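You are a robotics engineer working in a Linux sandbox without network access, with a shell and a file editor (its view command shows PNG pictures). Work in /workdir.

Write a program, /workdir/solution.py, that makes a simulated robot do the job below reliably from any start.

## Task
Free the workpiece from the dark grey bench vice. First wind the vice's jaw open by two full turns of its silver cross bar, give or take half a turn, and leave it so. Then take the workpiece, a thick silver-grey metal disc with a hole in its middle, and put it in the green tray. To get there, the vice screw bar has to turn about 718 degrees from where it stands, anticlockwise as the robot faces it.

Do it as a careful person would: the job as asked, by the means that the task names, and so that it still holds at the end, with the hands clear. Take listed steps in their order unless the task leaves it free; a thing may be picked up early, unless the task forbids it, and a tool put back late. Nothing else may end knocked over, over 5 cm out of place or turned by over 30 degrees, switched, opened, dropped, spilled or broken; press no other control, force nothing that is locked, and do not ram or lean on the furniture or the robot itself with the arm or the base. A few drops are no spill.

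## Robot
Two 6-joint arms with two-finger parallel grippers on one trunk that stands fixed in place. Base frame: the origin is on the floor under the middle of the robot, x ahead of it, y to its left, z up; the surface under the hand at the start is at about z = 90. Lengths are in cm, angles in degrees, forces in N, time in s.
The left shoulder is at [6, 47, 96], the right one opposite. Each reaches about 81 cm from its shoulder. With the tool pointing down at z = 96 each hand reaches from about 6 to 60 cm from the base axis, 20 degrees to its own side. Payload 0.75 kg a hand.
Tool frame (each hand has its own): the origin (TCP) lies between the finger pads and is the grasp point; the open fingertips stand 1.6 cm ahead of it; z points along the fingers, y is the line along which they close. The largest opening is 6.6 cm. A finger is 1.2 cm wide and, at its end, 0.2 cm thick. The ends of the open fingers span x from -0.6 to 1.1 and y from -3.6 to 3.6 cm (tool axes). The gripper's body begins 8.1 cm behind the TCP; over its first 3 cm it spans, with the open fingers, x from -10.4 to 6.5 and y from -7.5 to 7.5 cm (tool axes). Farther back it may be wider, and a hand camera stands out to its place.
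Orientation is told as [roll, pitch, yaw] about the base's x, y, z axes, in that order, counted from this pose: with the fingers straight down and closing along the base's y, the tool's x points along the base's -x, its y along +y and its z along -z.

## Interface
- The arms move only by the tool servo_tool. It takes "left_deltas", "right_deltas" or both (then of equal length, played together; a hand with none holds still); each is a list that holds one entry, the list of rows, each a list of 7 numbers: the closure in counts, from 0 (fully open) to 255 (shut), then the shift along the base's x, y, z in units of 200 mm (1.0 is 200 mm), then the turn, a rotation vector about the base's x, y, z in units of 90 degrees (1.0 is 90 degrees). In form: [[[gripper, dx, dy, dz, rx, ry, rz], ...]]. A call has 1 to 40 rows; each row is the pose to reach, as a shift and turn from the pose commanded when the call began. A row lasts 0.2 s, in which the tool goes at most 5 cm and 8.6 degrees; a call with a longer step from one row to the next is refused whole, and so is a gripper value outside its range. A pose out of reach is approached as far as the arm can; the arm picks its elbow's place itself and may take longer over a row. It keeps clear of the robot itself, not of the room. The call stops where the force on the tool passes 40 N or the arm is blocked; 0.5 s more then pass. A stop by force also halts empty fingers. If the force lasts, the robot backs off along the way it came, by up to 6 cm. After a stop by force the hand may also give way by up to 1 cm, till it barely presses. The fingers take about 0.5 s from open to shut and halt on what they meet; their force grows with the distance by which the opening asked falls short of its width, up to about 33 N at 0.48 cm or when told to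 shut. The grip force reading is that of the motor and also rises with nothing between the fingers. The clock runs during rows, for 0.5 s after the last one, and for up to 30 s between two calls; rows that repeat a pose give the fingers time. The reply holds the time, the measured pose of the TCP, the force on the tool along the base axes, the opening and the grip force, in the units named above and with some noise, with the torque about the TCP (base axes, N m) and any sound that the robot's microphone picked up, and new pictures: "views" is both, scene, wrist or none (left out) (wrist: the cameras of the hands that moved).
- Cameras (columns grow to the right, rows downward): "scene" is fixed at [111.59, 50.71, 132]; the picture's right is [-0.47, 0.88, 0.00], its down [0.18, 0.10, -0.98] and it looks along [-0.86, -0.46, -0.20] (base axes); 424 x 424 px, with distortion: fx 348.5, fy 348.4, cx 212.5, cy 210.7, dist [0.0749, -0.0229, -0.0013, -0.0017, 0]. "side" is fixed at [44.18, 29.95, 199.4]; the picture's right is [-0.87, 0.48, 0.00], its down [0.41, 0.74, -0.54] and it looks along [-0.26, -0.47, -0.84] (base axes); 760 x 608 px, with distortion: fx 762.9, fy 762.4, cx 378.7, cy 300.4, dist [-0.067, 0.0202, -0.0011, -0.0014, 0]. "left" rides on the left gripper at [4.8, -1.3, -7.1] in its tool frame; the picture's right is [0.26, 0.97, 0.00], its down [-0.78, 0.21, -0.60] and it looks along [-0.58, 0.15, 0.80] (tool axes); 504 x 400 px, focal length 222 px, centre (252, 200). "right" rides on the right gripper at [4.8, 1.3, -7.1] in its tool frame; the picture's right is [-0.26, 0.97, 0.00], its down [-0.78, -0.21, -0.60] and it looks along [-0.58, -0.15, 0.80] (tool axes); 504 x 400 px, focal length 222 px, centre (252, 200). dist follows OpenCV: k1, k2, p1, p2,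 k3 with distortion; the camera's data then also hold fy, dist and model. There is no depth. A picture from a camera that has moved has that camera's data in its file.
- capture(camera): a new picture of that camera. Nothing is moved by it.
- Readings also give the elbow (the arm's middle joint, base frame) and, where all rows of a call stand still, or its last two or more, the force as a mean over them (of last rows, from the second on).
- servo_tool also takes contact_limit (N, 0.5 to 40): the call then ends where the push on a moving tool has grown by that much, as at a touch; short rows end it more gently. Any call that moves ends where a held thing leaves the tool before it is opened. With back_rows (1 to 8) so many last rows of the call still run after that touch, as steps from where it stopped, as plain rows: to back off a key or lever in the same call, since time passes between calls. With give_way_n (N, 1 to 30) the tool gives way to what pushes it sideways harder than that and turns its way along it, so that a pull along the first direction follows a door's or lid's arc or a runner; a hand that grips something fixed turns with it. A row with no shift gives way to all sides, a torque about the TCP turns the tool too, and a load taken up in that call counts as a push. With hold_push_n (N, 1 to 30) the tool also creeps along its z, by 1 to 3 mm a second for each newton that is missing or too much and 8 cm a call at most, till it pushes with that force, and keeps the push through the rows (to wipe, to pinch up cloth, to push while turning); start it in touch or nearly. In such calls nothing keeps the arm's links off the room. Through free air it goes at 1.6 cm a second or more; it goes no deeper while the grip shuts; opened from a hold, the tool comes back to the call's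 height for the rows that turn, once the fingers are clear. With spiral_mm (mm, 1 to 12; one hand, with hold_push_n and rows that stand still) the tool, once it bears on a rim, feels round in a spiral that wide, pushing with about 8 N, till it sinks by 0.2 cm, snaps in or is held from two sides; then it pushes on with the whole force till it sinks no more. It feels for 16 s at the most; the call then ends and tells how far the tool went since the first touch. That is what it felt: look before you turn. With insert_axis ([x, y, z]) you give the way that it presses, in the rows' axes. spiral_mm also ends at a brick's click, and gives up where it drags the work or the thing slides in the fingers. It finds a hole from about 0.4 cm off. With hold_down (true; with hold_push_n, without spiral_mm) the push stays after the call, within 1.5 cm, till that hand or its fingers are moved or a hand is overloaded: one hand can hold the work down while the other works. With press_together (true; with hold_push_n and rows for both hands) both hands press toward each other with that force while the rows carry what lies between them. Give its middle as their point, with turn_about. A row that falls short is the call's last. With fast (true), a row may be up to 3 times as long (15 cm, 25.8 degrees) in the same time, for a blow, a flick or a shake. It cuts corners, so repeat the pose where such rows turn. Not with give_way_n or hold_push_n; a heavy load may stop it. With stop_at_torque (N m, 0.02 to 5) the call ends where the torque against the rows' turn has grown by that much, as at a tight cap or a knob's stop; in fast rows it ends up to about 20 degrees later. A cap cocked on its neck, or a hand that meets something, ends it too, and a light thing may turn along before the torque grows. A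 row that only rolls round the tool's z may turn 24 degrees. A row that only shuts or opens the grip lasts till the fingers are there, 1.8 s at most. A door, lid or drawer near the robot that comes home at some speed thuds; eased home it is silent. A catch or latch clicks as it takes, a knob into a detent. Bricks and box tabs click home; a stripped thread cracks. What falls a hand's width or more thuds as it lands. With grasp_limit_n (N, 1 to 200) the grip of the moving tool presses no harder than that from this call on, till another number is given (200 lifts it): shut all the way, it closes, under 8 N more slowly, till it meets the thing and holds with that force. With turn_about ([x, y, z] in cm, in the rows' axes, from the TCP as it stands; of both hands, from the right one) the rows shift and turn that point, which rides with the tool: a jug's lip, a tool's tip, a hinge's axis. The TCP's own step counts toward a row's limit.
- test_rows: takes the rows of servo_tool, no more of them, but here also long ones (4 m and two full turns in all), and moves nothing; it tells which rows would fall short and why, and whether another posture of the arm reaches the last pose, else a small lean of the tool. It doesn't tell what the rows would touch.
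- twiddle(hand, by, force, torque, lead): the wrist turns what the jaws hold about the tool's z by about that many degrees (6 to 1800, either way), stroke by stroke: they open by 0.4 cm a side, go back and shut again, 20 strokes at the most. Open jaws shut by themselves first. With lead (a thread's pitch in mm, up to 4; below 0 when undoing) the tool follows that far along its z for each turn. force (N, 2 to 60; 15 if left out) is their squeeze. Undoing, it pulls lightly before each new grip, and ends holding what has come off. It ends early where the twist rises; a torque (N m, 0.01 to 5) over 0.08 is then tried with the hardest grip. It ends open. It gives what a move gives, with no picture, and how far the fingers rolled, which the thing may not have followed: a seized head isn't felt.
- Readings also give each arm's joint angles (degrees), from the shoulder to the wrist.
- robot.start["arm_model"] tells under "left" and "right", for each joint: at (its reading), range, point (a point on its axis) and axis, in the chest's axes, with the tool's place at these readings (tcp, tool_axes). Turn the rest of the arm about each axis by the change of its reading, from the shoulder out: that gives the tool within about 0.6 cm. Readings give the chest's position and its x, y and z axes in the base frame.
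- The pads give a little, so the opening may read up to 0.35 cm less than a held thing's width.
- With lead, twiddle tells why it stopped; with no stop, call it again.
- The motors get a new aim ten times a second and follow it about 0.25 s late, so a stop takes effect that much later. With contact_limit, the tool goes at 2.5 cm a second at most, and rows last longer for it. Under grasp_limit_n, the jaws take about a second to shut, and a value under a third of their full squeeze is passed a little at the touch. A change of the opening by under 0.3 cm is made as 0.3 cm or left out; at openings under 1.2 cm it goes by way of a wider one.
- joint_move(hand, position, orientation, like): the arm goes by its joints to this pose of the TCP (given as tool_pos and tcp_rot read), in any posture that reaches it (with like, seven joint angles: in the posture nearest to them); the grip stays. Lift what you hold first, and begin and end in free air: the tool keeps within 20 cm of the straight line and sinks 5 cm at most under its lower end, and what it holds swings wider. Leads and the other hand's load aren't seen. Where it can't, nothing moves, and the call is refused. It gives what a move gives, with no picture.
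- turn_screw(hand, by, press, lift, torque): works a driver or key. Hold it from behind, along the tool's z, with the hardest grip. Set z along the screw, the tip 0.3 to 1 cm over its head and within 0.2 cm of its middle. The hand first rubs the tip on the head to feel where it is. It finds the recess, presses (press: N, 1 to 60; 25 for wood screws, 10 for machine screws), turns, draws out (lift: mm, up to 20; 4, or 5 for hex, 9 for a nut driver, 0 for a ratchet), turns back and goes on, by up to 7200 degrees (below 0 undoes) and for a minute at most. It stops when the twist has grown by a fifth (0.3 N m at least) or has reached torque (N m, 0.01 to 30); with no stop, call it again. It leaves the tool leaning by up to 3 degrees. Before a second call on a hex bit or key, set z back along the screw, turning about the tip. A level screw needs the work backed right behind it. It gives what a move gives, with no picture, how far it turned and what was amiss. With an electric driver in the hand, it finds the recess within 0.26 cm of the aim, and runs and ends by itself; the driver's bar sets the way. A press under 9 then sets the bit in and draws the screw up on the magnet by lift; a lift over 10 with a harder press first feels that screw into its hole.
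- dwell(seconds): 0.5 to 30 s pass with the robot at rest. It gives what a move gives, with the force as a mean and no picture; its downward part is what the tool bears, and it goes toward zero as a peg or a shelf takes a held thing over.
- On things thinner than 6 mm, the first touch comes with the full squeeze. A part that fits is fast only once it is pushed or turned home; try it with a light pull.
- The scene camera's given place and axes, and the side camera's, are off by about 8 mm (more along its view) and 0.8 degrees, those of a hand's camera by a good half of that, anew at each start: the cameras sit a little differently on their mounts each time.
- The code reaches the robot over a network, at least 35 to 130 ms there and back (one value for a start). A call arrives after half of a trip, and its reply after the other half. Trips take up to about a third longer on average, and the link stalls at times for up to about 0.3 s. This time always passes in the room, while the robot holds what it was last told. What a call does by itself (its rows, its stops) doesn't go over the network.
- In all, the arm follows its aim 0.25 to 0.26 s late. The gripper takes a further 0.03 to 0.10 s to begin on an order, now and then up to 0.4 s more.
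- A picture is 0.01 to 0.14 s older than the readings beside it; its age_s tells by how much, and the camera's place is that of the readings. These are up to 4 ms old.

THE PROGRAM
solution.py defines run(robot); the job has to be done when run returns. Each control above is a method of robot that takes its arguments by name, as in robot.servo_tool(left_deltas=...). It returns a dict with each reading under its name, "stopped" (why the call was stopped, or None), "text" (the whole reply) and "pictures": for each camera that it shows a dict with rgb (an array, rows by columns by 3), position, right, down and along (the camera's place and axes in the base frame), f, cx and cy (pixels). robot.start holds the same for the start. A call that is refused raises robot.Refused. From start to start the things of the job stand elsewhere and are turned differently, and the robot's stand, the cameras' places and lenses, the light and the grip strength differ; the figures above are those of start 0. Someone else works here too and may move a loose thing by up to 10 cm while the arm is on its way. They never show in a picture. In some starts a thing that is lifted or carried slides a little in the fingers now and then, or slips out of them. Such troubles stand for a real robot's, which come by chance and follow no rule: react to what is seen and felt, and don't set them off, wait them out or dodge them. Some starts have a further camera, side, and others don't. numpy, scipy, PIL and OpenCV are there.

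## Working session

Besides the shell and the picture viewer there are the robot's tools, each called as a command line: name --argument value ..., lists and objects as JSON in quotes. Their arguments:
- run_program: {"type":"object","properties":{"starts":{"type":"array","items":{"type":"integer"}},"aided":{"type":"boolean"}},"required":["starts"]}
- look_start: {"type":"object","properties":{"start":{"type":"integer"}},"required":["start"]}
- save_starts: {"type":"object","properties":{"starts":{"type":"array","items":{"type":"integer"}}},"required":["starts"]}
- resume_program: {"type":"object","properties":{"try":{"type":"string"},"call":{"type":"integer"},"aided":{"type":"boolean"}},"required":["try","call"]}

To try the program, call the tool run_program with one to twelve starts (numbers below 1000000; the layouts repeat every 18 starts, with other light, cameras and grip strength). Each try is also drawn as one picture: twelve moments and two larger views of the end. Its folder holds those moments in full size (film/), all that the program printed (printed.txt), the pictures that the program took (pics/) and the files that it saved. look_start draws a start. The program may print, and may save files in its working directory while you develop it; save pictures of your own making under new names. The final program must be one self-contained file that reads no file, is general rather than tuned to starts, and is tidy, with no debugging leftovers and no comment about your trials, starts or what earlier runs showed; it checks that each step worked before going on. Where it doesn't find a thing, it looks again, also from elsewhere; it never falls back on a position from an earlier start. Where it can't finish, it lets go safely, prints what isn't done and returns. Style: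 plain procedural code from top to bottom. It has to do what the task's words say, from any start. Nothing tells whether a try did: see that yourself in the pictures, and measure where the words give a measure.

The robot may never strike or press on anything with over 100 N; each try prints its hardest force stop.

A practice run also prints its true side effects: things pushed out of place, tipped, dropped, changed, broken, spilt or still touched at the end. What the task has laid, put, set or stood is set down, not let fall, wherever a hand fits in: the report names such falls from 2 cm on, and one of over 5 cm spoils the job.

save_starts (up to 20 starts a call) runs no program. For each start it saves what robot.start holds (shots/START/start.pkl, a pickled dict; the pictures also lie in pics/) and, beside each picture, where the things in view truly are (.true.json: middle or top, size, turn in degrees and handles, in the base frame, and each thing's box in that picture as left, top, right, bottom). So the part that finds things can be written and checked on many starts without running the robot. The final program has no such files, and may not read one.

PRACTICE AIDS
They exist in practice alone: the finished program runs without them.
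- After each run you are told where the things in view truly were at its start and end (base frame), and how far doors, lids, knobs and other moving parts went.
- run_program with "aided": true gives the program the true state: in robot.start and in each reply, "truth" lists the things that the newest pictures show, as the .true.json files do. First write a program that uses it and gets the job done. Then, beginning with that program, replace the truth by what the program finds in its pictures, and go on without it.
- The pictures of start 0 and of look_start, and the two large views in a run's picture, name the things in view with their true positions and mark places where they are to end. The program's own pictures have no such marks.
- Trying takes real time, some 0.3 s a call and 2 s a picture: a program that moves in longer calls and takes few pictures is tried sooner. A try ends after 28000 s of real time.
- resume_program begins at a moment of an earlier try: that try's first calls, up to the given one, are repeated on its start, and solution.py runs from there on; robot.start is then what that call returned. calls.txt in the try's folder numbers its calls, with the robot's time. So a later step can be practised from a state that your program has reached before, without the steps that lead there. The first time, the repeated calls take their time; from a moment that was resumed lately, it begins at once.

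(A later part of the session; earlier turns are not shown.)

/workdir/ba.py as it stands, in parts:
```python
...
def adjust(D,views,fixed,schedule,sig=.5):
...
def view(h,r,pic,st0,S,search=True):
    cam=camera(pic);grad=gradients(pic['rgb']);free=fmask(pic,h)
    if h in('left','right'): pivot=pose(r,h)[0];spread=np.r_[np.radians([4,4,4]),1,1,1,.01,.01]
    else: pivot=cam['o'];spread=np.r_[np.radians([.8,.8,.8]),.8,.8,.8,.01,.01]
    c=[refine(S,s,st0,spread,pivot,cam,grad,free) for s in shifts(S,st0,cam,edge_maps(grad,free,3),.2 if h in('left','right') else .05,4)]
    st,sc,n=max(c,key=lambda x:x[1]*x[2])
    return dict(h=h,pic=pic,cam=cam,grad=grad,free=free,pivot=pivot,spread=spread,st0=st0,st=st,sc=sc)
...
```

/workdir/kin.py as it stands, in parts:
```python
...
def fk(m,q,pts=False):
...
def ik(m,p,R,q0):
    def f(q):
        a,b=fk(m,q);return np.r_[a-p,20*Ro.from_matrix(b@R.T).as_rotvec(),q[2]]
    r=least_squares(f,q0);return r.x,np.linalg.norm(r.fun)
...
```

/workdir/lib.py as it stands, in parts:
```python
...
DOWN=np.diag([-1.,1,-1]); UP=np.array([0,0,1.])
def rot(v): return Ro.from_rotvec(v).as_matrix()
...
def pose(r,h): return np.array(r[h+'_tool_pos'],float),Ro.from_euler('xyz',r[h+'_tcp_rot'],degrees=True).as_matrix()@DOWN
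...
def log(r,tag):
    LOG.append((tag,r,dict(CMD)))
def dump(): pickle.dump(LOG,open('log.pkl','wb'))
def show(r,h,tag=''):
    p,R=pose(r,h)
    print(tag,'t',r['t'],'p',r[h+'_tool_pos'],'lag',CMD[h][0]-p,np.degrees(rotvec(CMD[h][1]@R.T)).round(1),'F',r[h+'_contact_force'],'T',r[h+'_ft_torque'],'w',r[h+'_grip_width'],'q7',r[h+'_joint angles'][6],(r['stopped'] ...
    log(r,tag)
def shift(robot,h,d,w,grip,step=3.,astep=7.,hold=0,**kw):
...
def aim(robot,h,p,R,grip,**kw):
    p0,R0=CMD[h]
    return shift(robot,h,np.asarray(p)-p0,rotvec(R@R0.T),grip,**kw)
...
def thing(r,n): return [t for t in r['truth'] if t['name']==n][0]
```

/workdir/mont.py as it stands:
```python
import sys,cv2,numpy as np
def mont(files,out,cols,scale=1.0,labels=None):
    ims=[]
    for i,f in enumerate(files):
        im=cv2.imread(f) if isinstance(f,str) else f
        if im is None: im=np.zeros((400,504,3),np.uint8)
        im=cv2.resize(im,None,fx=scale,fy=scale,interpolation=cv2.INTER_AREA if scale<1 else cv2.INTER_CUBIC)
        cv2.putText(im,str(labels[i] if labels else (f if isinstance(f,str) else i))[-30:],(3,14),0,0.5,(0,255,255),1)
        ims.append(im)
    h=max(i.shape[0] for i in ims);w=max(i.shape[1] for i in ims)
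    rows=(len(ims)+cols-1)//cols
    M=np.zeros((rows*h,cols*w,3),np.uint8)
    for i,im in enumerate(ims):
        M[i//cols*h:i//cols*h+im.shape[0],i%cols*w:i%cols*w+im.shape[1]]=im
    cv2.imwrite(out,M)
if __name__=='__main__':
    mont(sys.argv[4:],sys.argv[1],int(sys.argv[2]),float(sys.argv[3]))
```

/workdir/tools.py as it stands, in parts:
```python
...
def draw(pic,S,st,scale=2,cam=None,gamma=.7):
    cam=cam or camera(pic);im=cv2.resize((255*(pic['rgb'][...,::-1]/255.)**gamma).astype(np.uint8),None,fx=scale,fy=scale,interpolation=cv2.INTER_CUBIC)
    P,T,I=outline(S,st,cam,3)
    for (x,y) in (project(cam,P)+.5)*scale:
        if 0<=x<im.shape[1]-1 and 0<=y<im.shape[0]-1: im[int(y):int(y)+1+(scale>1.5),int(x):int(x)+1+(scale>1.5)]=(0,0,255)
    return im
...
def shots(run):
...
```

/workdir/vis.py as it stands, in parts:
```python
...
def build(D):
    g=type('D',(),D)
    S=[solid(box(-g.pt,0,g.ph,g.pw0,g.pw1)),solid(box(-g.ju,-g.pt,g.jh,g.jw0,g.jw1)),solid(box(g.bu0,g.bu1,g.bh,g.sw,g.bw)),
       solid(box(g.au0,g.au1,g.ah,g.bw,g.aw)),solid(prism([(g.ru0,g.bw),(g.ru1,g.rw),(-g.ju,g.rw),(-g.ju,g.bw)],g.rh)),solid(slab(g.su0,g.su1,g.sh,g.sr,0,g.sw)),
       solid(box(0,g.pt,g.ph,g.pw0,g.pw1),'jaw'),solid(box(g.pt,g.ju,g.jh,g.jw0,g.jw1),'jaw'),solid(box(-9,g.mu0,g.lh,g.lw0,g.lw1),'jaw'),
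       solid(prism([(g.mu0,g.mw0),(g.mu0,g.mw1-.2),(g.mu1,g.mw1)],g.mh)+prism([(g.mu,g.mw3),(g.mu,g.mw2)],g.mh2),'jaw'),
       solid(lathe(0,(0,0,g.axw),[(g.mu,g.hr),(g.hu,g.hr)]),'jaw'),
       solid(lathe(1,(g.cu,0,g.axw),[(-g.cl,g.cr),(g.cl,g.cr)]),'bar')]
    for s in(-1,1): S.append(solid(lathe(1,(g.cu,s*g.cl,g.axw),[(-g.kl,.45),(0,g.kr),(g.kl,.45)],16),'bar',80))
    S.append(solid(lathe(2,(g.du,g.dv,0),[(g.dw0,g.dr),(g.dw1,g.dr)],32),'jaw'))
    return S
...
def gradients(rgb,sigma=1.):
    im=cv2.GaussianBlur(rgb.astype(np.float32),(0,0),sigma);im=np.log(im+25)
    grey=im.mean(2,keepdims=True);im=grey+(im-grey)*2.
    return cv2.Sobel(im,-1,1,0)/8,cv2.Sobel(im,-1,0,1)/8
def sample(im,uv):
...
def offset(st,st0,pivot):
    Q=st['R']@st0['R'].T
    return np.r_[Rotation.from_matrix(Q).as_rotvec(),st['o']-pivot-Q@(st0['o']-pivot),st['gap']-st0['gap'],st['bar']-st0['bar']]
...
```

View /workdir/v/a.png

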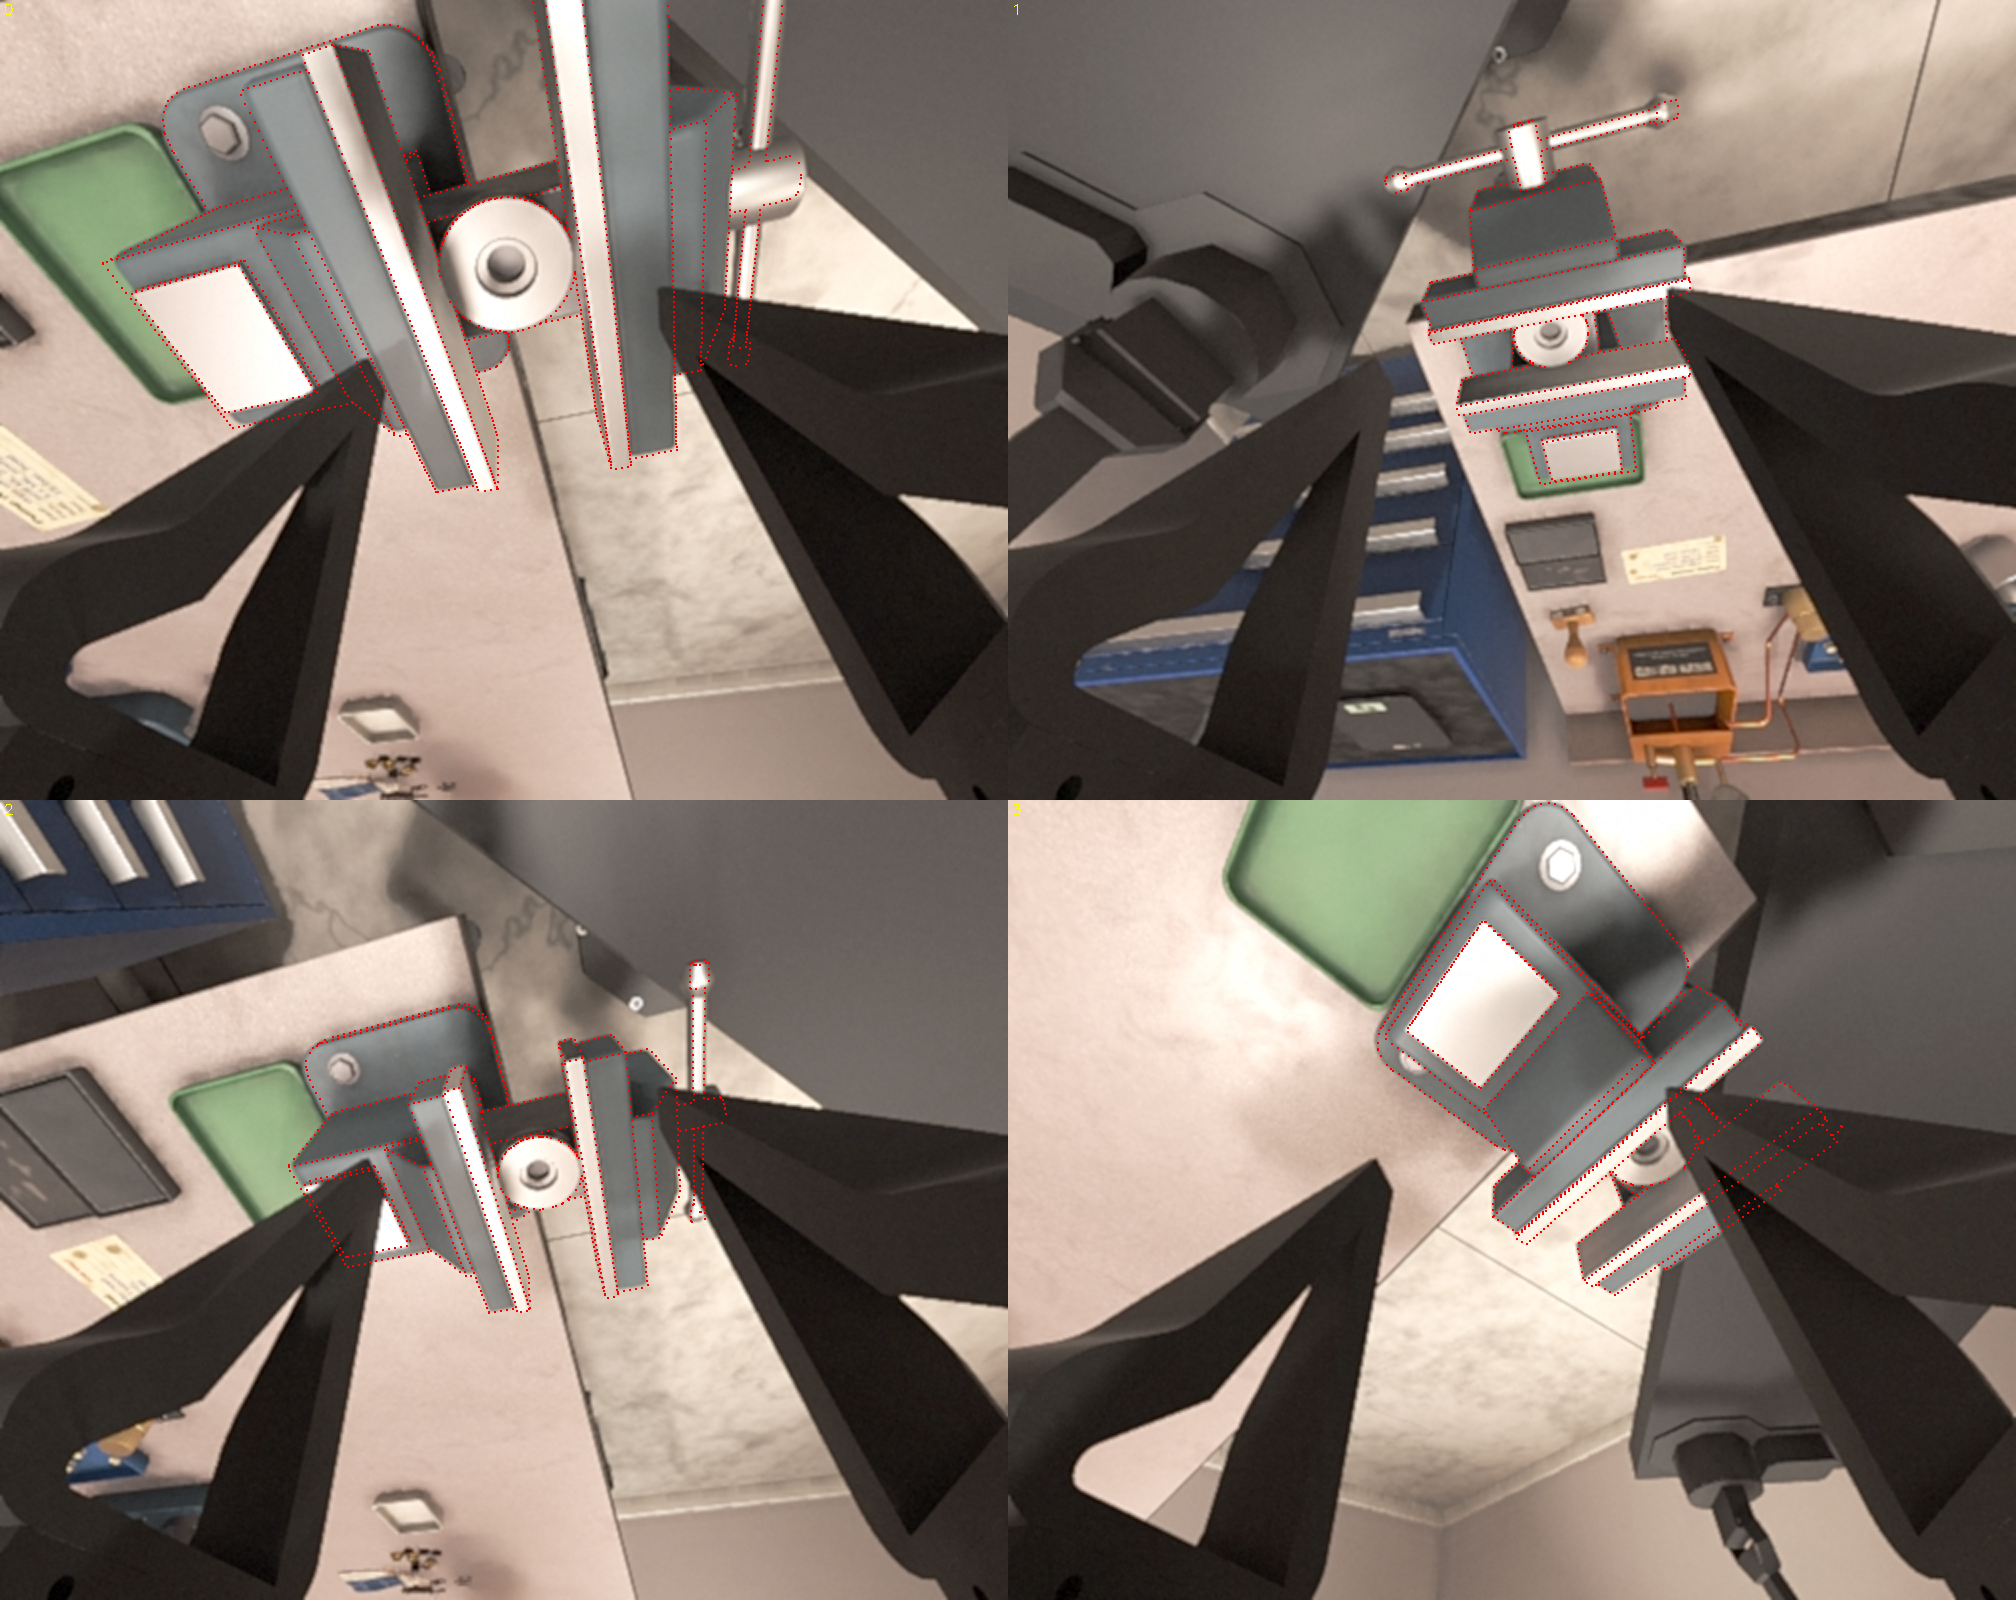

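```bash
cd /workdir; python3 - <<'E'
import re
s=open('vis.py').read()
s=s.replace("""    im=cv2.GaussianBlur(rgb.astype(np.float32),(0,0),sigma);im=np.log(im+25)
    grey=im.mean(2,keepdims=True);im=grey+(im-grey)*2.
    return cv2.Sobel(im,-1,1,0)/8,cv2.Sobel(im,-1,0,1)/8""","""    im=cv2.GaussianBlur(rgb.astype(np.float32),(0,0),sigma);level=8*(cv2.GaussianBlur(im,(0,0),4)+20)
    grad=[cv2.Sobel(im,-1,k,1-k)/level for k in(1,0)]
    return [2.5*g-1.5*g.mean(2,keepdims=True) for g in grad]""")
s=s.replace("[(-g.kl,.45),(0,g.kr),(g.kl,.45)],16),'bar',80))","[(-s*g.kl,g.cr)]+[(s*g.kr*np.sin(a),g.kr*np.cos(a)) for a in(-.5,0,.5,1,1.4)],16),'bar',80))")
open('vis.py','w').write(s)
E
cat > ba2.py <<'E'
from ba import *
D=pickle.load(open('D.pkl','rb'));D.update(hr=1.55,cr=.55,kr=1.,kl=1.7,cl=7.5,hu=9.1,dw0=9.2)
S=build(D);views=[]
for run,a,n in[('runs/003_start0',7,14),('runs/005_start0',9,30),('runs/005_start4',9,16)]:
    for tag,h,r,pic,st0 in shots(run)[a:n]:
        views.append(view(h,r,pic,st0,S))
free=['hr','cr','kr','kl','cl','hu','mu','mw2','mw3','mw0','mh','mh2','mu0','mu1','mw1','jw0']
D=adjust(D,views,[k for k in D if k not in free],[3,2.5,2,2,1.5,1.5,1,1,1])
print({k:round(float(D[k]),2) for k in free});pickle.dump(D,open('D2.pkl','wb'))
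S=build(D)
for v in views:
    e=offset(v['st'],v['st0'],v['pivot']);print(np.degrees(e[:3]).round(1),e[3:6],v['sc'].round(2),end=' | ')
mont([draw(views[i]['pic'],S,views[i]['st']) for i in(1,8,14,18)],'v/a.png',2)
E
python3 ba2.py
```

```text
3 0.477 0.27
2.5 0.545 0.3
2 0.574 0.29
2 0.59 0.19
1.5 0.605 0.09
1.5 0.612 0.01
1 0.621 0.09
1 0.623 0.06
1 0.621 0.04
{'hr': 1.51, 'cr': 0.51, 'kr': 0.85, 'kl': 0.89, 'cl': 7.63, 'hu': 8.75, 'mu': 5.51, 'mw2': 8.61, 'mw3': 2.95, 'mw0': 3.05, 'mh': 3.7, 'mh2': 3.74, 'mu0': 0.13, 'mu1': 3.55, 'mw1': 12.0, 'jw0': 9.37}
[ 0.2 -1.1  2. ] [0.4  0.45 0.17] 0.65 | [-0.  -1.1  2. ] [0.38 0.45 0.09] 0.66 | [-0.3 -0.9  1.7] [0.34 0.49 0.1 ] 0.65 | [-0.4 -1.1  2.4] [0.22 0.35 0.04] 0.63 | [ 0.2 -0.9  2. ] [0.37 0.42 0.16] 0.63 | [ 0.3 -0.9  2.2] [0.48 0.41 0.02] 0.63 | [-0.3 -2.1  2.1] [ 0.4   0.4  -0.17] 0.61 | [1.9 0.1 0.4] [-0.49  0.6  -0.81] 0.62 | [1.9 0.  0.5] [-0.4   0.54 -0.86] 0.6 | [ 1.6 -0.5  1.5] [ 0.21  0.56 -0.53] 0.69 | [ 0.1 -1.2  1.9] [0.44 0.41 0.17] 0.66 | [-0.6 -1.5  1.8] [0.46 0.36 0.05] 0.66 | [ 0.1 -0.7  1.9] [0.39 0.43 0.15] 0.66 | [ 0.1 -0.7  1.9] [0.36 0.46 0.13] 0.67 | [-0.1 -0.5  2.1] [0.35 0.49 0.08] 0.66 | [-0.8 -1.   2.1] [0.44 0.44 0.12] 0.63 | [ 0.1 -1.1  2.1] [0.33 0.47 0.  ] 0.56 | [ 0.1 -1.   4. ] [0.69 0.48 0.05] 0.48 | [ 0.3 -0.7  2.1] [ 0.33  0.48 -0.08] 0.65 | [ 0.  -0.7  2.3] [0.32 0.41 0.01] 0.62 | [-0.1 -0.9  1.8] [0.32 0.49 0.11] 0.62 | [-0.1 -0.7  1.9] [0.37 0.47 0.07] 0.6 | [-1.  -1.1  1.9] [0.37 0.45 0.05] 0.57 | [ 0.1 -0.9  2. ] [ 0.36  0.48 -0.01] 0.57 | [-0.2 -0.4  4.1] [0.67 0.48 0.03] 0.45 | [ 0.3 -0.8  2.1] [ 0.36  0.44 -0.09] 0.65 | [ 0.2 -0.6  2.2] [ 0.2   0.46 -0.02] 0.59 | [-0.2 -0.8  1.9] [0.3  0.49 0.11] 0.61 | [2.1 1.4 1.7] [-0.2   0.64 -0.23] 0.65 | [2.5 1.9 1.6] [-0.07  0.48 -0.21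] 0.63 | [ 0.8 -0.1  3.2] [0.75 0.56 0.54] 0.67 | [-2.7 -1.3  2.5] [0.34 0.44 1.94] 0.59 | [-2.7 -0.8  2.3] [-0.25 -0.05  1.57] 0.64 | [-2.9 -0.8  2.3] [-0.17 -0.04  1.52] 0.63 | [-2.9 -0.8  2.3] [-0.2   0.01  1.54] 0.64 | 
```

View /workdir/v/a.png

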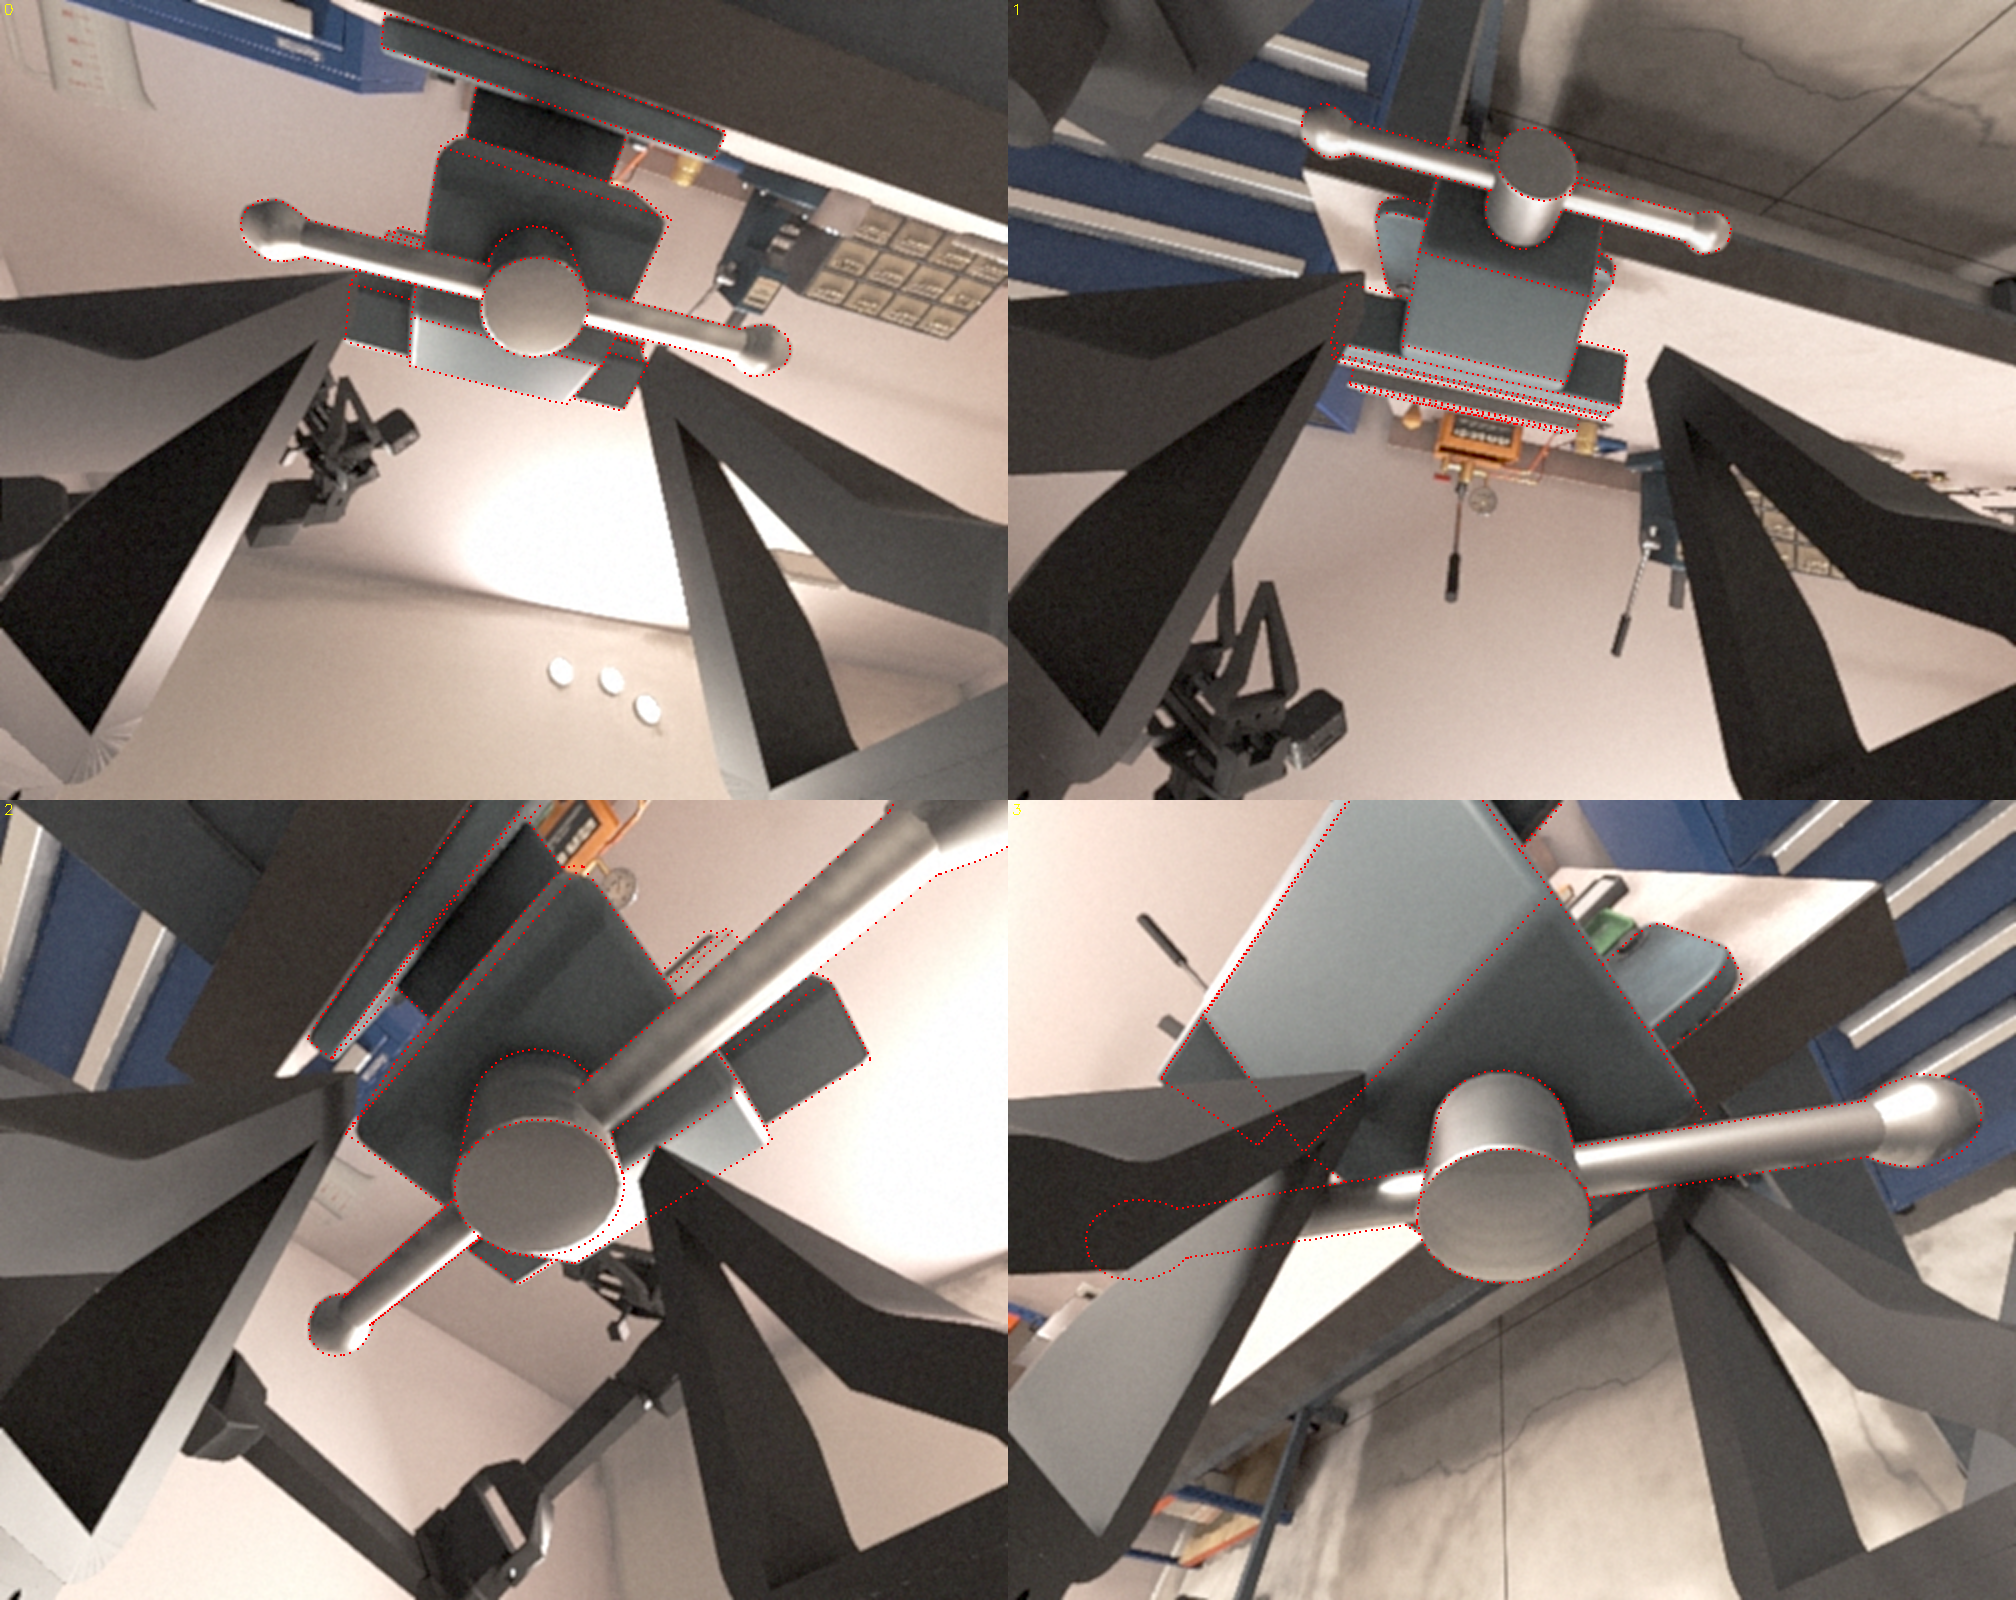

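```bash
cd /workdir; cat > t2.py <<'E'
from kin import *
from lib import pose
np.set_printoptions(precision=1,suppress=True,linewidth=200)
L=pickle.load(open('runs/005_start0/log.pkl','rb'));M=L[0][1]['arm_model'];prev=None
for k,(tag,r,cmd) in enumerate(L[:40]):
    if k==0: continue
    h='right' if k<12 else 'left'
    q=np.array(r[h+'_joint angles']);p,R=pose(r,h);pf,Rf=fk(M[h],q)
    qc,_=ik(M[h],*cmd[h],q);qm,_=ik(M[h],p,R,q)
    if tag not in('turn','ease'): print(tag,h[0],'fkerr',(pf-p).round(2),'dq',(qm-prev)[[0,1,3,4,5,6]] if prev is not None else '','lag',(qc-qm)[[0,1,3,4,5,6]], 'q-qm',(q-qm)[[0,1,3,4,5,6]])
    prev=qm
E
python3 t2.py
```

```text
jm r fkerr [ 0. -0. -0.] dq  lag [ 0.5 -0.9 -0.8 -0.1  0.3 -0. ] q-qm [-0.1 -0.   0.1  0.  -0.   0. ]
survey r fkerr [ 0.  0. -0.] dq [ 0.1 -0.1  0.   0.  -0.1 -0.1] lag [ 0.4 -0.9 -0.8 -0.1  0.4  0. ] q-qm [-0.  0. -0. -0.  0. -0.]
survey r fkerr [ 0.  0. -0.] dq [ 20.   19.2 -22.2   0.    2.4  54.5] lag [ 0.5  0.4 -1.6 -0.1  0.5  0.7] q-qm [-0.   0.   0.   0.1 -0.1  0.1]
v r fkerr [ 0. -0. -0.] dq [-3.1  3.   5.5 -0.  -9.1 51.6] lag [ 0.1 -0.1  0.1 -0.  -0.2  0.6] q-qm [-0.   0.1 -0.1  0.   0.1 -0. ]
v r fkerr [ 0. -0.  0.] dq [ -6.9  -3.   16.9  -0.1 -12.2  -6.5] lag [-0.1 -1.4 -0.   0.  -0.3  0. ] q-qm [-0. -0. -0. -0.  0.  0.]
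v r fkerr [-0.  0.  0.] dq [ -7.1  -1.   13.8  -0.  -13.3  -7.1] lag [-0.2 -1.2  0.3  0.  -0.5 -0.1] q-qm [ 0.   0.  -0.1  0.   0.  -0. ]
v r fkerr [-0. -0.  0.] dq [ -0.7 -13.   -5.9   0.   19.6 -90.5] lag [-0.2 -1.3 -0.8 -0.   0.1 -0.3] q-qm [-0.  -0.   0.  -0.  -0.  -0.1]
v r fkerr [-0. -0.  0.] dq [ -0.2  -2.2  16.    0.  -14.4  -0.3] lag [ 0.  -1.2  0.4 -0.  -0.6  0. ] q-qm [ 0.   0.  -0.  -0.   0.1  0. ]
v r fkerr [-0.  0.  0.] dq [-16.6  19.  -31.9  -0.2  12.3 -71.5] lag [-0.  -0.1 -0.5  0.2 -0.2 -0.2] q-qm [ 0.  -0.   0.   0.   0.  -0.1]
v r fkerr [-0.  0.  0.] dq [-11.9   5.4   1.1   0.4  -6.8 132.6] lag [ 0.  -0.2 -0.3 -0.1 -0.1  0.4] q-qm [-0.  -0.1  0.   0.  -0.1  0. ]
park r fkerr [ 0. -0.  0.] dq [ -8.5 -19.    4.4  -0.2  15.5 -53. ] lag [-0.5 -1.3 -0.5  0.1  0.5 -0.5] q-qm [-0.  -0.  -0.  -0.  -0.  -0.1]
jm l fkerr [ 0.1  0.  -0. ] dq [  85.8   42.   -28.6  150.6 -183.  -136. ] lag [ 0.1 -0.1 -1.1  0.2 -0.4 -0.4] q-qm [-0. -0.  0. -0.  0.  0.]
look l fkerr [-0. -0. -0.] dq [ 0.1  0.1 -0.2 -0.1 -0.2  0.1] lag [ 0.  -0.2 -0.9  0.2 -0.2 -0.5] q-qm [-0.   0.   0.   0.1  0.1 -0.1]
look l fkerr [-0. -0. -0.] dq [-3.8  8.5 -6.4  1.5  3.3 -2.7] lag [-0.2 -0.1 -1.1  0.2  0.1 -0.5] q-qm [ 0.  0.  0.  0.  0. -0.]
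look l fkerr [-0.  0. -0.] dq [  5.8  -6.7  32.3 -35.8  21.6  38.5] lag [ 0.2 -3.3  1.  -1.3  0.5  0.7] q-qm [-0.  -0.   0.1  0.   0.1 -0.1]
look l fkerr [-0.  -0.   0.1] dq [  2.7   9.6  14.  -54.6 -16.4  55.2] lag [ 0.  -0.1 -0.1 -0.7 -0.4  0.5] q-qm [-0.  -0.  -0.1 -0.   0.   0.1]
look l fkerr [-0. -0.  0.] dq [ -0.    0.3   0.1  -0.5  -0.2 -59.2] lag [ 0.1 -0.4 -0.2 -0.2 -0.2 -0.4] q-qm [ 0.  -0.   0.   0.   0.  -0.1]
look l fkerr [ 0.1 -0.   0. ] dq [-4.4  4.6 -9.1 -1.2  5.3 -3.4] lag [-0.2 -0.2 -0.8 -0.7  0.   0.1] q-qm [-0.1 -0.  -0.1 -0.  -0.   0. ]
front l fkerr [-0.  -0.   0.1] dq [-0.1  0.1 -0.3 -0.1  0.2  0. ] lag [-0.1 -0.4 -0.4 -0.6 -0.2  0.1] q-qm [ 0.  -0.  -0.   0.  -0.  -0.1]
near l fkerr [ 0.   0.  -0.1] dq [-2.   2.8 -5.7 -0.1  2.8 -2.1] lag [-0.1 -0.4 -0.3 -0.7 -0.1  0.4] q-qm [-0.   0.   0.1 -0.  -0.1  0.1]
in l fkerr [0. 0. 0.] dq [-1.6  1.5 -4.  -1.   2.2 -1. ] lag [ 0.  -0.3 -0.9 -0.2 -0.4  0.2] q-qm [ 0.  -0.  -0.   0.1 -0.1 -0.1]
out l fkerr [-0.  -0.  -0.1] dq [ 3.4 -2.2  9.6 -2.  -5.8  4.9] lag [-0.  -2.3 -0.2 -0.4 -0.3  0.1] q-qm [ 0.   0.   0.  -0.   0.1 -0.1]
front l fkerr [0. 0. 0.] dq [   0.1   -0.1    0.3    0.2   -0.4 -204.7] lag [ 0.1 -2.5  0.2 -0.4 -0.3 -0. ] q-qm [-0.  -0.   0.  -0.1  0.   0. ]
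near l fkerr [-0. -0.  0.] dq [-1.9  0.5 -4.6 -0.2  2.4 -1.8] lag [-0.1 -0.3 -0.7 -0.5  0.2 -0.1] q-qm [ 0.   0.  -0.   0.   0.  -0.1]
in l fkerr [ 0.   0.  -0.1] dq [-1.5  1.8 -5.1 -0.3  2.3 -1.9] lag [-0.1 -0.3 -0.6 -0.5  0.1  0.2] q-qm [-0.   0.1  0.  -0.  -0.   0.1]
out l fkerr [-0.  -0.1  0.1] dq [ 3.3 -2.1  9.3 -1.4 -5.7  4.4] lag [ 0.3 -2.3  0.2 -0.3 -0.7  0.1] q-qm [ 0.   0.  -0.2 -0.  -0.1  0. ]
front l fkerr [ 0.  0. -0.] dq [   0.4   -0.     0.8    0.2   -0.9 -204.8] lag [ 0.2 -2.6 -0.  -0.3 -0.2  0.1] q-qm [-0.1 -0.   0.  -0.1  0.1  0. ]
near l fkerr [ 0. -0.  0.] dq [-1.9  0.3 -4.6 -0.1  2.8 -1.8] lag [-0.1 -0.1 -0.9 -0.5 -0.1  0.1] q-qm [-0.   0.  -0.1  0.1 -0.  -0.1]
in l fkerr [0. 0. 0.] dq [-1.6  2.1 -5.1 -0.6  1.9 -1.5] lag [-0.  -0.3 -0.8 -0.2 -0.   0.2] q-qm [-0.  -0.1  0.   0.   0.1 -0. ]
```

```bash
cd /workdir; cat > exp4.py <<'E'
def run(robot):
    r=robot.start; log(r,'start')
    for h in('left','right'): CMD[h]=pose(r,h)
    disc=np.array(thing(r,'seal carrier')['centre']); ax=np.array([-1,1,0])/2**.5; lat=np.cross(UP,ax)
    Rz=lambda a: rot([0,0,np.radians(a)])
    r=aim(robot,'right',disc+[0,0,16],DOWN,0)
    r=aim(robot,'right',disc-ax*12-lat*22+[0,0,3],Rz(45)@DOWN,0)
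    for g in(0,70,140,200,255,0):
        for h in('left','right'):
            r=shift(robot,h,[0,0,0],[0,0,0],g,hold=3,views='wrist'); log(r,'finger')
    h='right'
    r=aim(robot,h,disc-lat*10+[0,0,14],Rz(45)@DOWN,0)
    for p,R in [(disc+lat*11+[0,0,10],Rz(45)@DOWN),(disc+lat*11+[0,0,2],rot(ax*np.radians(-20))@Rz(45)@DOWN),(disc+lat*11+[0,0,-2],rot(ax*np.radians(-30))@Rz(45)@DOWN),(disc+lat*11+[0,0,10],Rz(45)@DOWN)]:
        r=aim(robot,h,p,R,0,views='wrist'); show(r,h,'side')
    dump()
E
cat lib.py exp4.py > solution.py
```

```text
(no output)
```

run_program --starts '[2,5,9,13]' --aided true

```text
start 2: the program ran to its end; ended at 30 s after 19 calls; force stops 0; side effects: none; picture: runs/006_start2/film.png
truly, at the start (base frame, cm): vice screw bar middle [26.1, -7.8, 95.8], turned to 2701.7 degrees (shut 0.0, open 4680.0); seal carrier middle [32.6, -14.9, 99.3], turned -135.0 degrees; green weighing tray middle [46.0, -29.0, 90.8], turned -135.0 degrees; vice jaw middle [31.7, -13.3, 97.3], slid to 4.5 (shut 0.0, open 8.0); ink pad middle [54.8, -44.2, 90.8], turned -135.0 degrees
truly, at the end (base frame, cm): vice screw bar middle [26.1, -7.8, 95.8], turned to 2701.7 degrees (shut 0.0, open 4680.0); seal carrier middle [32.6, -14.9, 99.3], turned -135.0 degrees; green weighing tray middle [46.0, -29.0, 90.8], turned -135.0 degrees; vice jaw middle [31.7, -13.3, 97.3], slid to 4.5 (shut 0.0, open 8.0)
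truly, parts that move: vice screw bar turns from 0 (shut) to 4680 (open) degrees: 2701.7 at the start, 2701.7 to 2701.7 on the way, 2701.7 at the end; vice jaw slides from 0 (shut) to 80 (open) mm: 45 at the start, 45 to 45 on the way, 45 at the end
side t 26.3 p [13.0, -26.73, 115.44] lag [11.82  4.05 -6.14] [ 0.1 -0.1 26.7] F [3.9, 8.8, 10.2] T [-0.31, 0.22, 0.04] w 6.57 q7 52.5 
side t 27.5 p [12.68, -27.07, 107.51] lag [12.14  4.39 -6.21] [-6.1 -6.7 25. ] F [2.3, 7.2, 8.3] T [-0.31, 0.13, -0.03] w 6.57 q7 64.5 
side t 28.4 p [12.72, -27.2, 103.53] lag [12.1   4.52 -6.23] [-9.2 -9.4 22.9] F [1.0, 7.9, 6.7] T [-0.33, 0.08, -0.14] w 6.57 q7 77.3 
side t 30.0 p [12.74, -27.23, 115.13] lag [12.08  4.55 -5.83] [-0.8  0.6 26.5] F [-3.4, -7.4, -10.9] T [0.24, -0.19, -0.01] w 6.57 q7 52.9

start 5: the program ran to its end; ended at 31 s after 19 calls; force stops 0; side effects: none; picture: runs/006_start5/film.png
truly, at the start (base frame, cm): vice screw bar middle [26.1, -7.8, 95.8], turned to 2701.7 degrees (shut 0.0, open 4680.0); seal carrier middle [32.6, -14.9, 99.3], turned -135.0 degrees; green weighing tray middle [46.0, -29.0, 90.8], turned -135.0 degrees; vice jaw middle [31.7, -13.3, 97.3], slid to 4.5 (shut 0.0, open 8.0); ink pad middle [54.8, -44.2, 90.8], turned -135.0 degrees
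truly, at the end (base frame, cm): vice screw bar middle [26.1, -7.8, 95.8], turned to 2701.7 degrees (shut 0.0, open 4680.0); seal carrier middle [32.6, -14.9, 99.3], turned -135.0 degrees; green weighing tray middle [46.0, -29.0, 90.8], turned -135.0 degrees; vice jaw middle [31.7, -13.3, 97.3], slid to 4.5 (shut 0.0, open 8.0)
truly, parts that move: vice screw bar turns from 0 (shut) to 4680 (open) degrees: 2701.7 at the start, 2701.7 to 2701.7 on the way, 2701.7 at the end; vice jaw slides from 0 (shut) to 80 (open) mm: 45 at the start, 45 to 45 on the way, 45 at the end
side t 26.6 p [12.62, -26.75, 115.61] lag [12.2   4.07 -6.31] [ 0.1  0.1 27.1] F [3.6, 7.5, 9.6] T [-0.17, 0.19, 0.07] w 6.55 q7 54.0 
side t 27.9 p [12.37, -27.03, 107.66] lag [12.45  4.35 -6.36] [-6.3 -6.2 25.5] F [2.2, 8.0, 7.3] T [-0.3, 0.13, -0.04] w 6.55 q7 66.8 
side t 28.9 p [12.43, -27.1, 103.72] lag [12.39  4.42 -6.42] [-9.3 -9.3 23.7] F [0.3, 9.0, 6.3] T [-0.33, 0.12, -0.09] w 6.55 q7 79.6 
side t 30.5 p [12.42, -27.37, 115.43] lag [12.4   4.69 -6.13] [-0.9  0.5 26.9] F [-3.3, -6.2, -10.5] T [0.18, -0.17, -0.07] w 6.55 q7 54.0

start 9: the program ran to its end; ended at 31 s after 19 calls; force stops 0; side effects: none; picture: runs/006_start9/film.png
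truly, at the start (base frame, cm): vice screw bar middle [29.7, -11.3, 95.8], turned to 2701.7 degrees (shut 0.0, open 4680.0); seal carrier middle [36.1, -18.5, 99.3], turned -135.0 degrees; green weighing tray middle [49.5, -32.5, 90.8], turned -135.0 degrees; vice jaw middle [35.2, -16.9, 97.3], slid to 4.5 (shut 0.0, open 8.0); ink pad middle [58.3, -47.7, 90.8], turned -135.0 degrees
truly, at the end (base frame, cm): vice screw bar middle [29.7, -11.3, 95.8], turned to 2701.7 degrees (shut 0.0, open 4680.0); seal carrier middle [36.1, -18.5, 99.3], turned -135.0 degrees; green weighing tray middle [49.5, -32.5, 90.8], turned -135.0 degrees; vice jaw middle [35.2, -16.9, 97.3], slid to 4.5 (shut 0.0, open 8.0)
truly, parts that move: vice screw bar turns from 0 (shut) to 4680 (open) degrees: 2701.7 at the start, 2701.7 to 2701.7 on the way, 2701.7 at the end; vice jaw slides from 0 (shut) to 80 (open) mm: 45 at the start, 45 to 45 on the way, 45 at the end
side t 26.9 p [13.48, -30.4, 117.19] lag [14.84  4.12 -7.89] [-0.  -0.  28.1] F [4.5, 6.7, 8.8] T [0.01, 0.09, 0.1] w 6.61 q7 48.9 
side t 28.0 p [13.3, -30.67, 109.61] lag [15.02  4.39 -8.31] [-6.1 -6.7 26.5] F [2.7, 7.0, 7.1] T [-0.29, 0.2, 0.04] w 6.61 q7 59.9 
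side t 29.0 p [13.21, -30.92, 105.64] lag [15.11  4.64 -8.34] [-9.4 -9.8 24.2] F [1.6, 7.3, 7.1] T [-0.34, 0.1, -0.05] w 6.61 q7 72.6 
side t 30.6 p [13.16, -30.76, 117.31] lag [15.16  4.48 -8.01] [-0.8  0.6 27.9] F [-3.5, -4.9, -10.9] T [0.21, -0.19, -0.11] w 6.61 q7 49.4

start 13: the program ran to its end; ended at 29 s after 19 calls; force stops 0; side effects: none; picture: runs/006_start13/film.png
truly, at the start (base frame, cm): vice screw bar middle [19.1, -0.7, 95.8], turned to 2701.7 degrees (shut 0.0, open 4680.0); seal carrier middle [25.5, -7.9, 99.3], turned -135.0 degrees; green weighing tray middle [38.9, -21.9, 90.8], turned -135.0 degrees; vice jaw middle [24.6, -6.3, 97.3], slid to 4.5 (shut 0.0, open 8.0); ink pad middle [47.7, -37.1, 90.8], turned -135.0 degrees; job card middle [61.5, -30.4, 90.0], turned -131.0 degrees
truly, at the end (base frame, cm): vice screw bar middle [19.1, -0.7, 95.8], turned to 2701.7 degrees (shut 0.0, open 4680.0); seal carrier middle [25.5, -7.9, 99.3], turned -135.0 degrees; green weighing tray middle [38.9, -21.9, 90.8], turned -135.0 degrees; vice jaw middle [24.6, -6.3, 97.3], slid to 4.5 (shut 0.0, open 8.0); ink pad middle [47.7, -37.1, 90.8], turned -135.0 degrees
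truly, parts that move: vice screw bar turns from 0 (shut) to 4680 (open) degrees: 2701.7 at the start, 2701.7 to 2701.7 on the way, 2701.7 at the end; vice jaw slides from 0 (shut) to 80 (open) mm: 45 at the start, 45 to 45 on the way, 45 at the end
side t 25.4 p [10.7, -20.47, 112.03] lag [ 7.02  4.79 -2.73] [-0.1  0.1 29.5] F [2.4, 11.3, 10.4] T [-0.37, 0.12, 0.05] w 6.6 q7 64.5 
side t 26.6 p [10.46, -20.68, 104.18] lag [ 7.26  5.   -2.88] [-7.2 -7.1 27.7] F [0.3, 10.7, 6.9] T [-0.28, 0.08, -0.07] w 6.6 q7 78.4 
side t 27.6 p [10.49, -20.82, 100.17] lag [ 7.23  5.14 -2.87] [-10.3 -10.   25.7] F [-1.1, 12.0, 4.0] T [-0.31, -0.04, -0.09] w 6.6 q7 93.5 
side t 29.1 p [10.39, -20.99, 111.91] lag [ 7.33  5.31 -2.61] [-1.3  0.5 29.6] F [-2.9, -10.0, -10.5] T [0.27, -0.1, -0.05] w 6.6 q7 65.4
```

```bash
cd /workdir; cat runs/006_start2/calls.txt | head -5 | cut -c1-300; cat > t3.py <<'E'
from tools import *
L=pickle.load(open('runs/006_start2/log.pkl','rb'))
print([ (r['left_grip_width'],r['right_grip_width']) for t,r,c in L if t=='finger'][1::2]); print(L[1][1].keys())
ims=[r['pictures']['right']['rgb'][...,::-1] for t,r,c in L if t=='finger' and 'right' in r['pictures']]
ims=[cv2.resize((255*(i[100:300,100:400]/255)**.55).astype(np.uint8),None,fx=2,fy=2,interpolation=cv2.INTER_CUBIC) for i in ims[:5:2]]
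for s in(2,13,9):
    L=pickle.load(open(f'runs/006_start{s}/log.pkl','rb'))
    i=[r['pictures']['right']['rgb'][...,::-1] for t,r,c in L if t=='side'][2]
    ims.append(cv2.resize((255*(i[100:300,150:450]/255)**.6).astype(np.uint8),None,fx=2,fy=2,interpolation=cv2.INTER_CUBIC))
mont(ims,'v/a.png',3)
E
python3 t3.py
```

```text
1 1.4 s servo_tool
2 3.0 s servo_tool
3 4.3 s servo_tool
4 5.7 s servo_tool
5 7.3 s servo_tool
[(6.59, 6.59), (4.8, 4.8), (3.0, 3.0), (1.4, 1.4), (0.0, 0.0), (6.59, 6.57)]
dict_keys(['stopped', 'text', 't', 'left_tool_pos', 'left_tcp_rot', 'left_contact_force', 'left_mean force', 'left_ft_torque', 'left_grip_width', 'left_gripper_force', 'left_joint angles', 'left_elbow', 'right_tool_pos', 'right_tcp_rot', 'right_contact_force', 'right_mean force', 'right_ft_torque', 'right_grip_width', 'right_gripper_force', 'right_joint angles', 'right_elbow', "left joints allow a turn about the tool's z of", 'chest position', 'chest axes', 'truth', 'pictures'])
```

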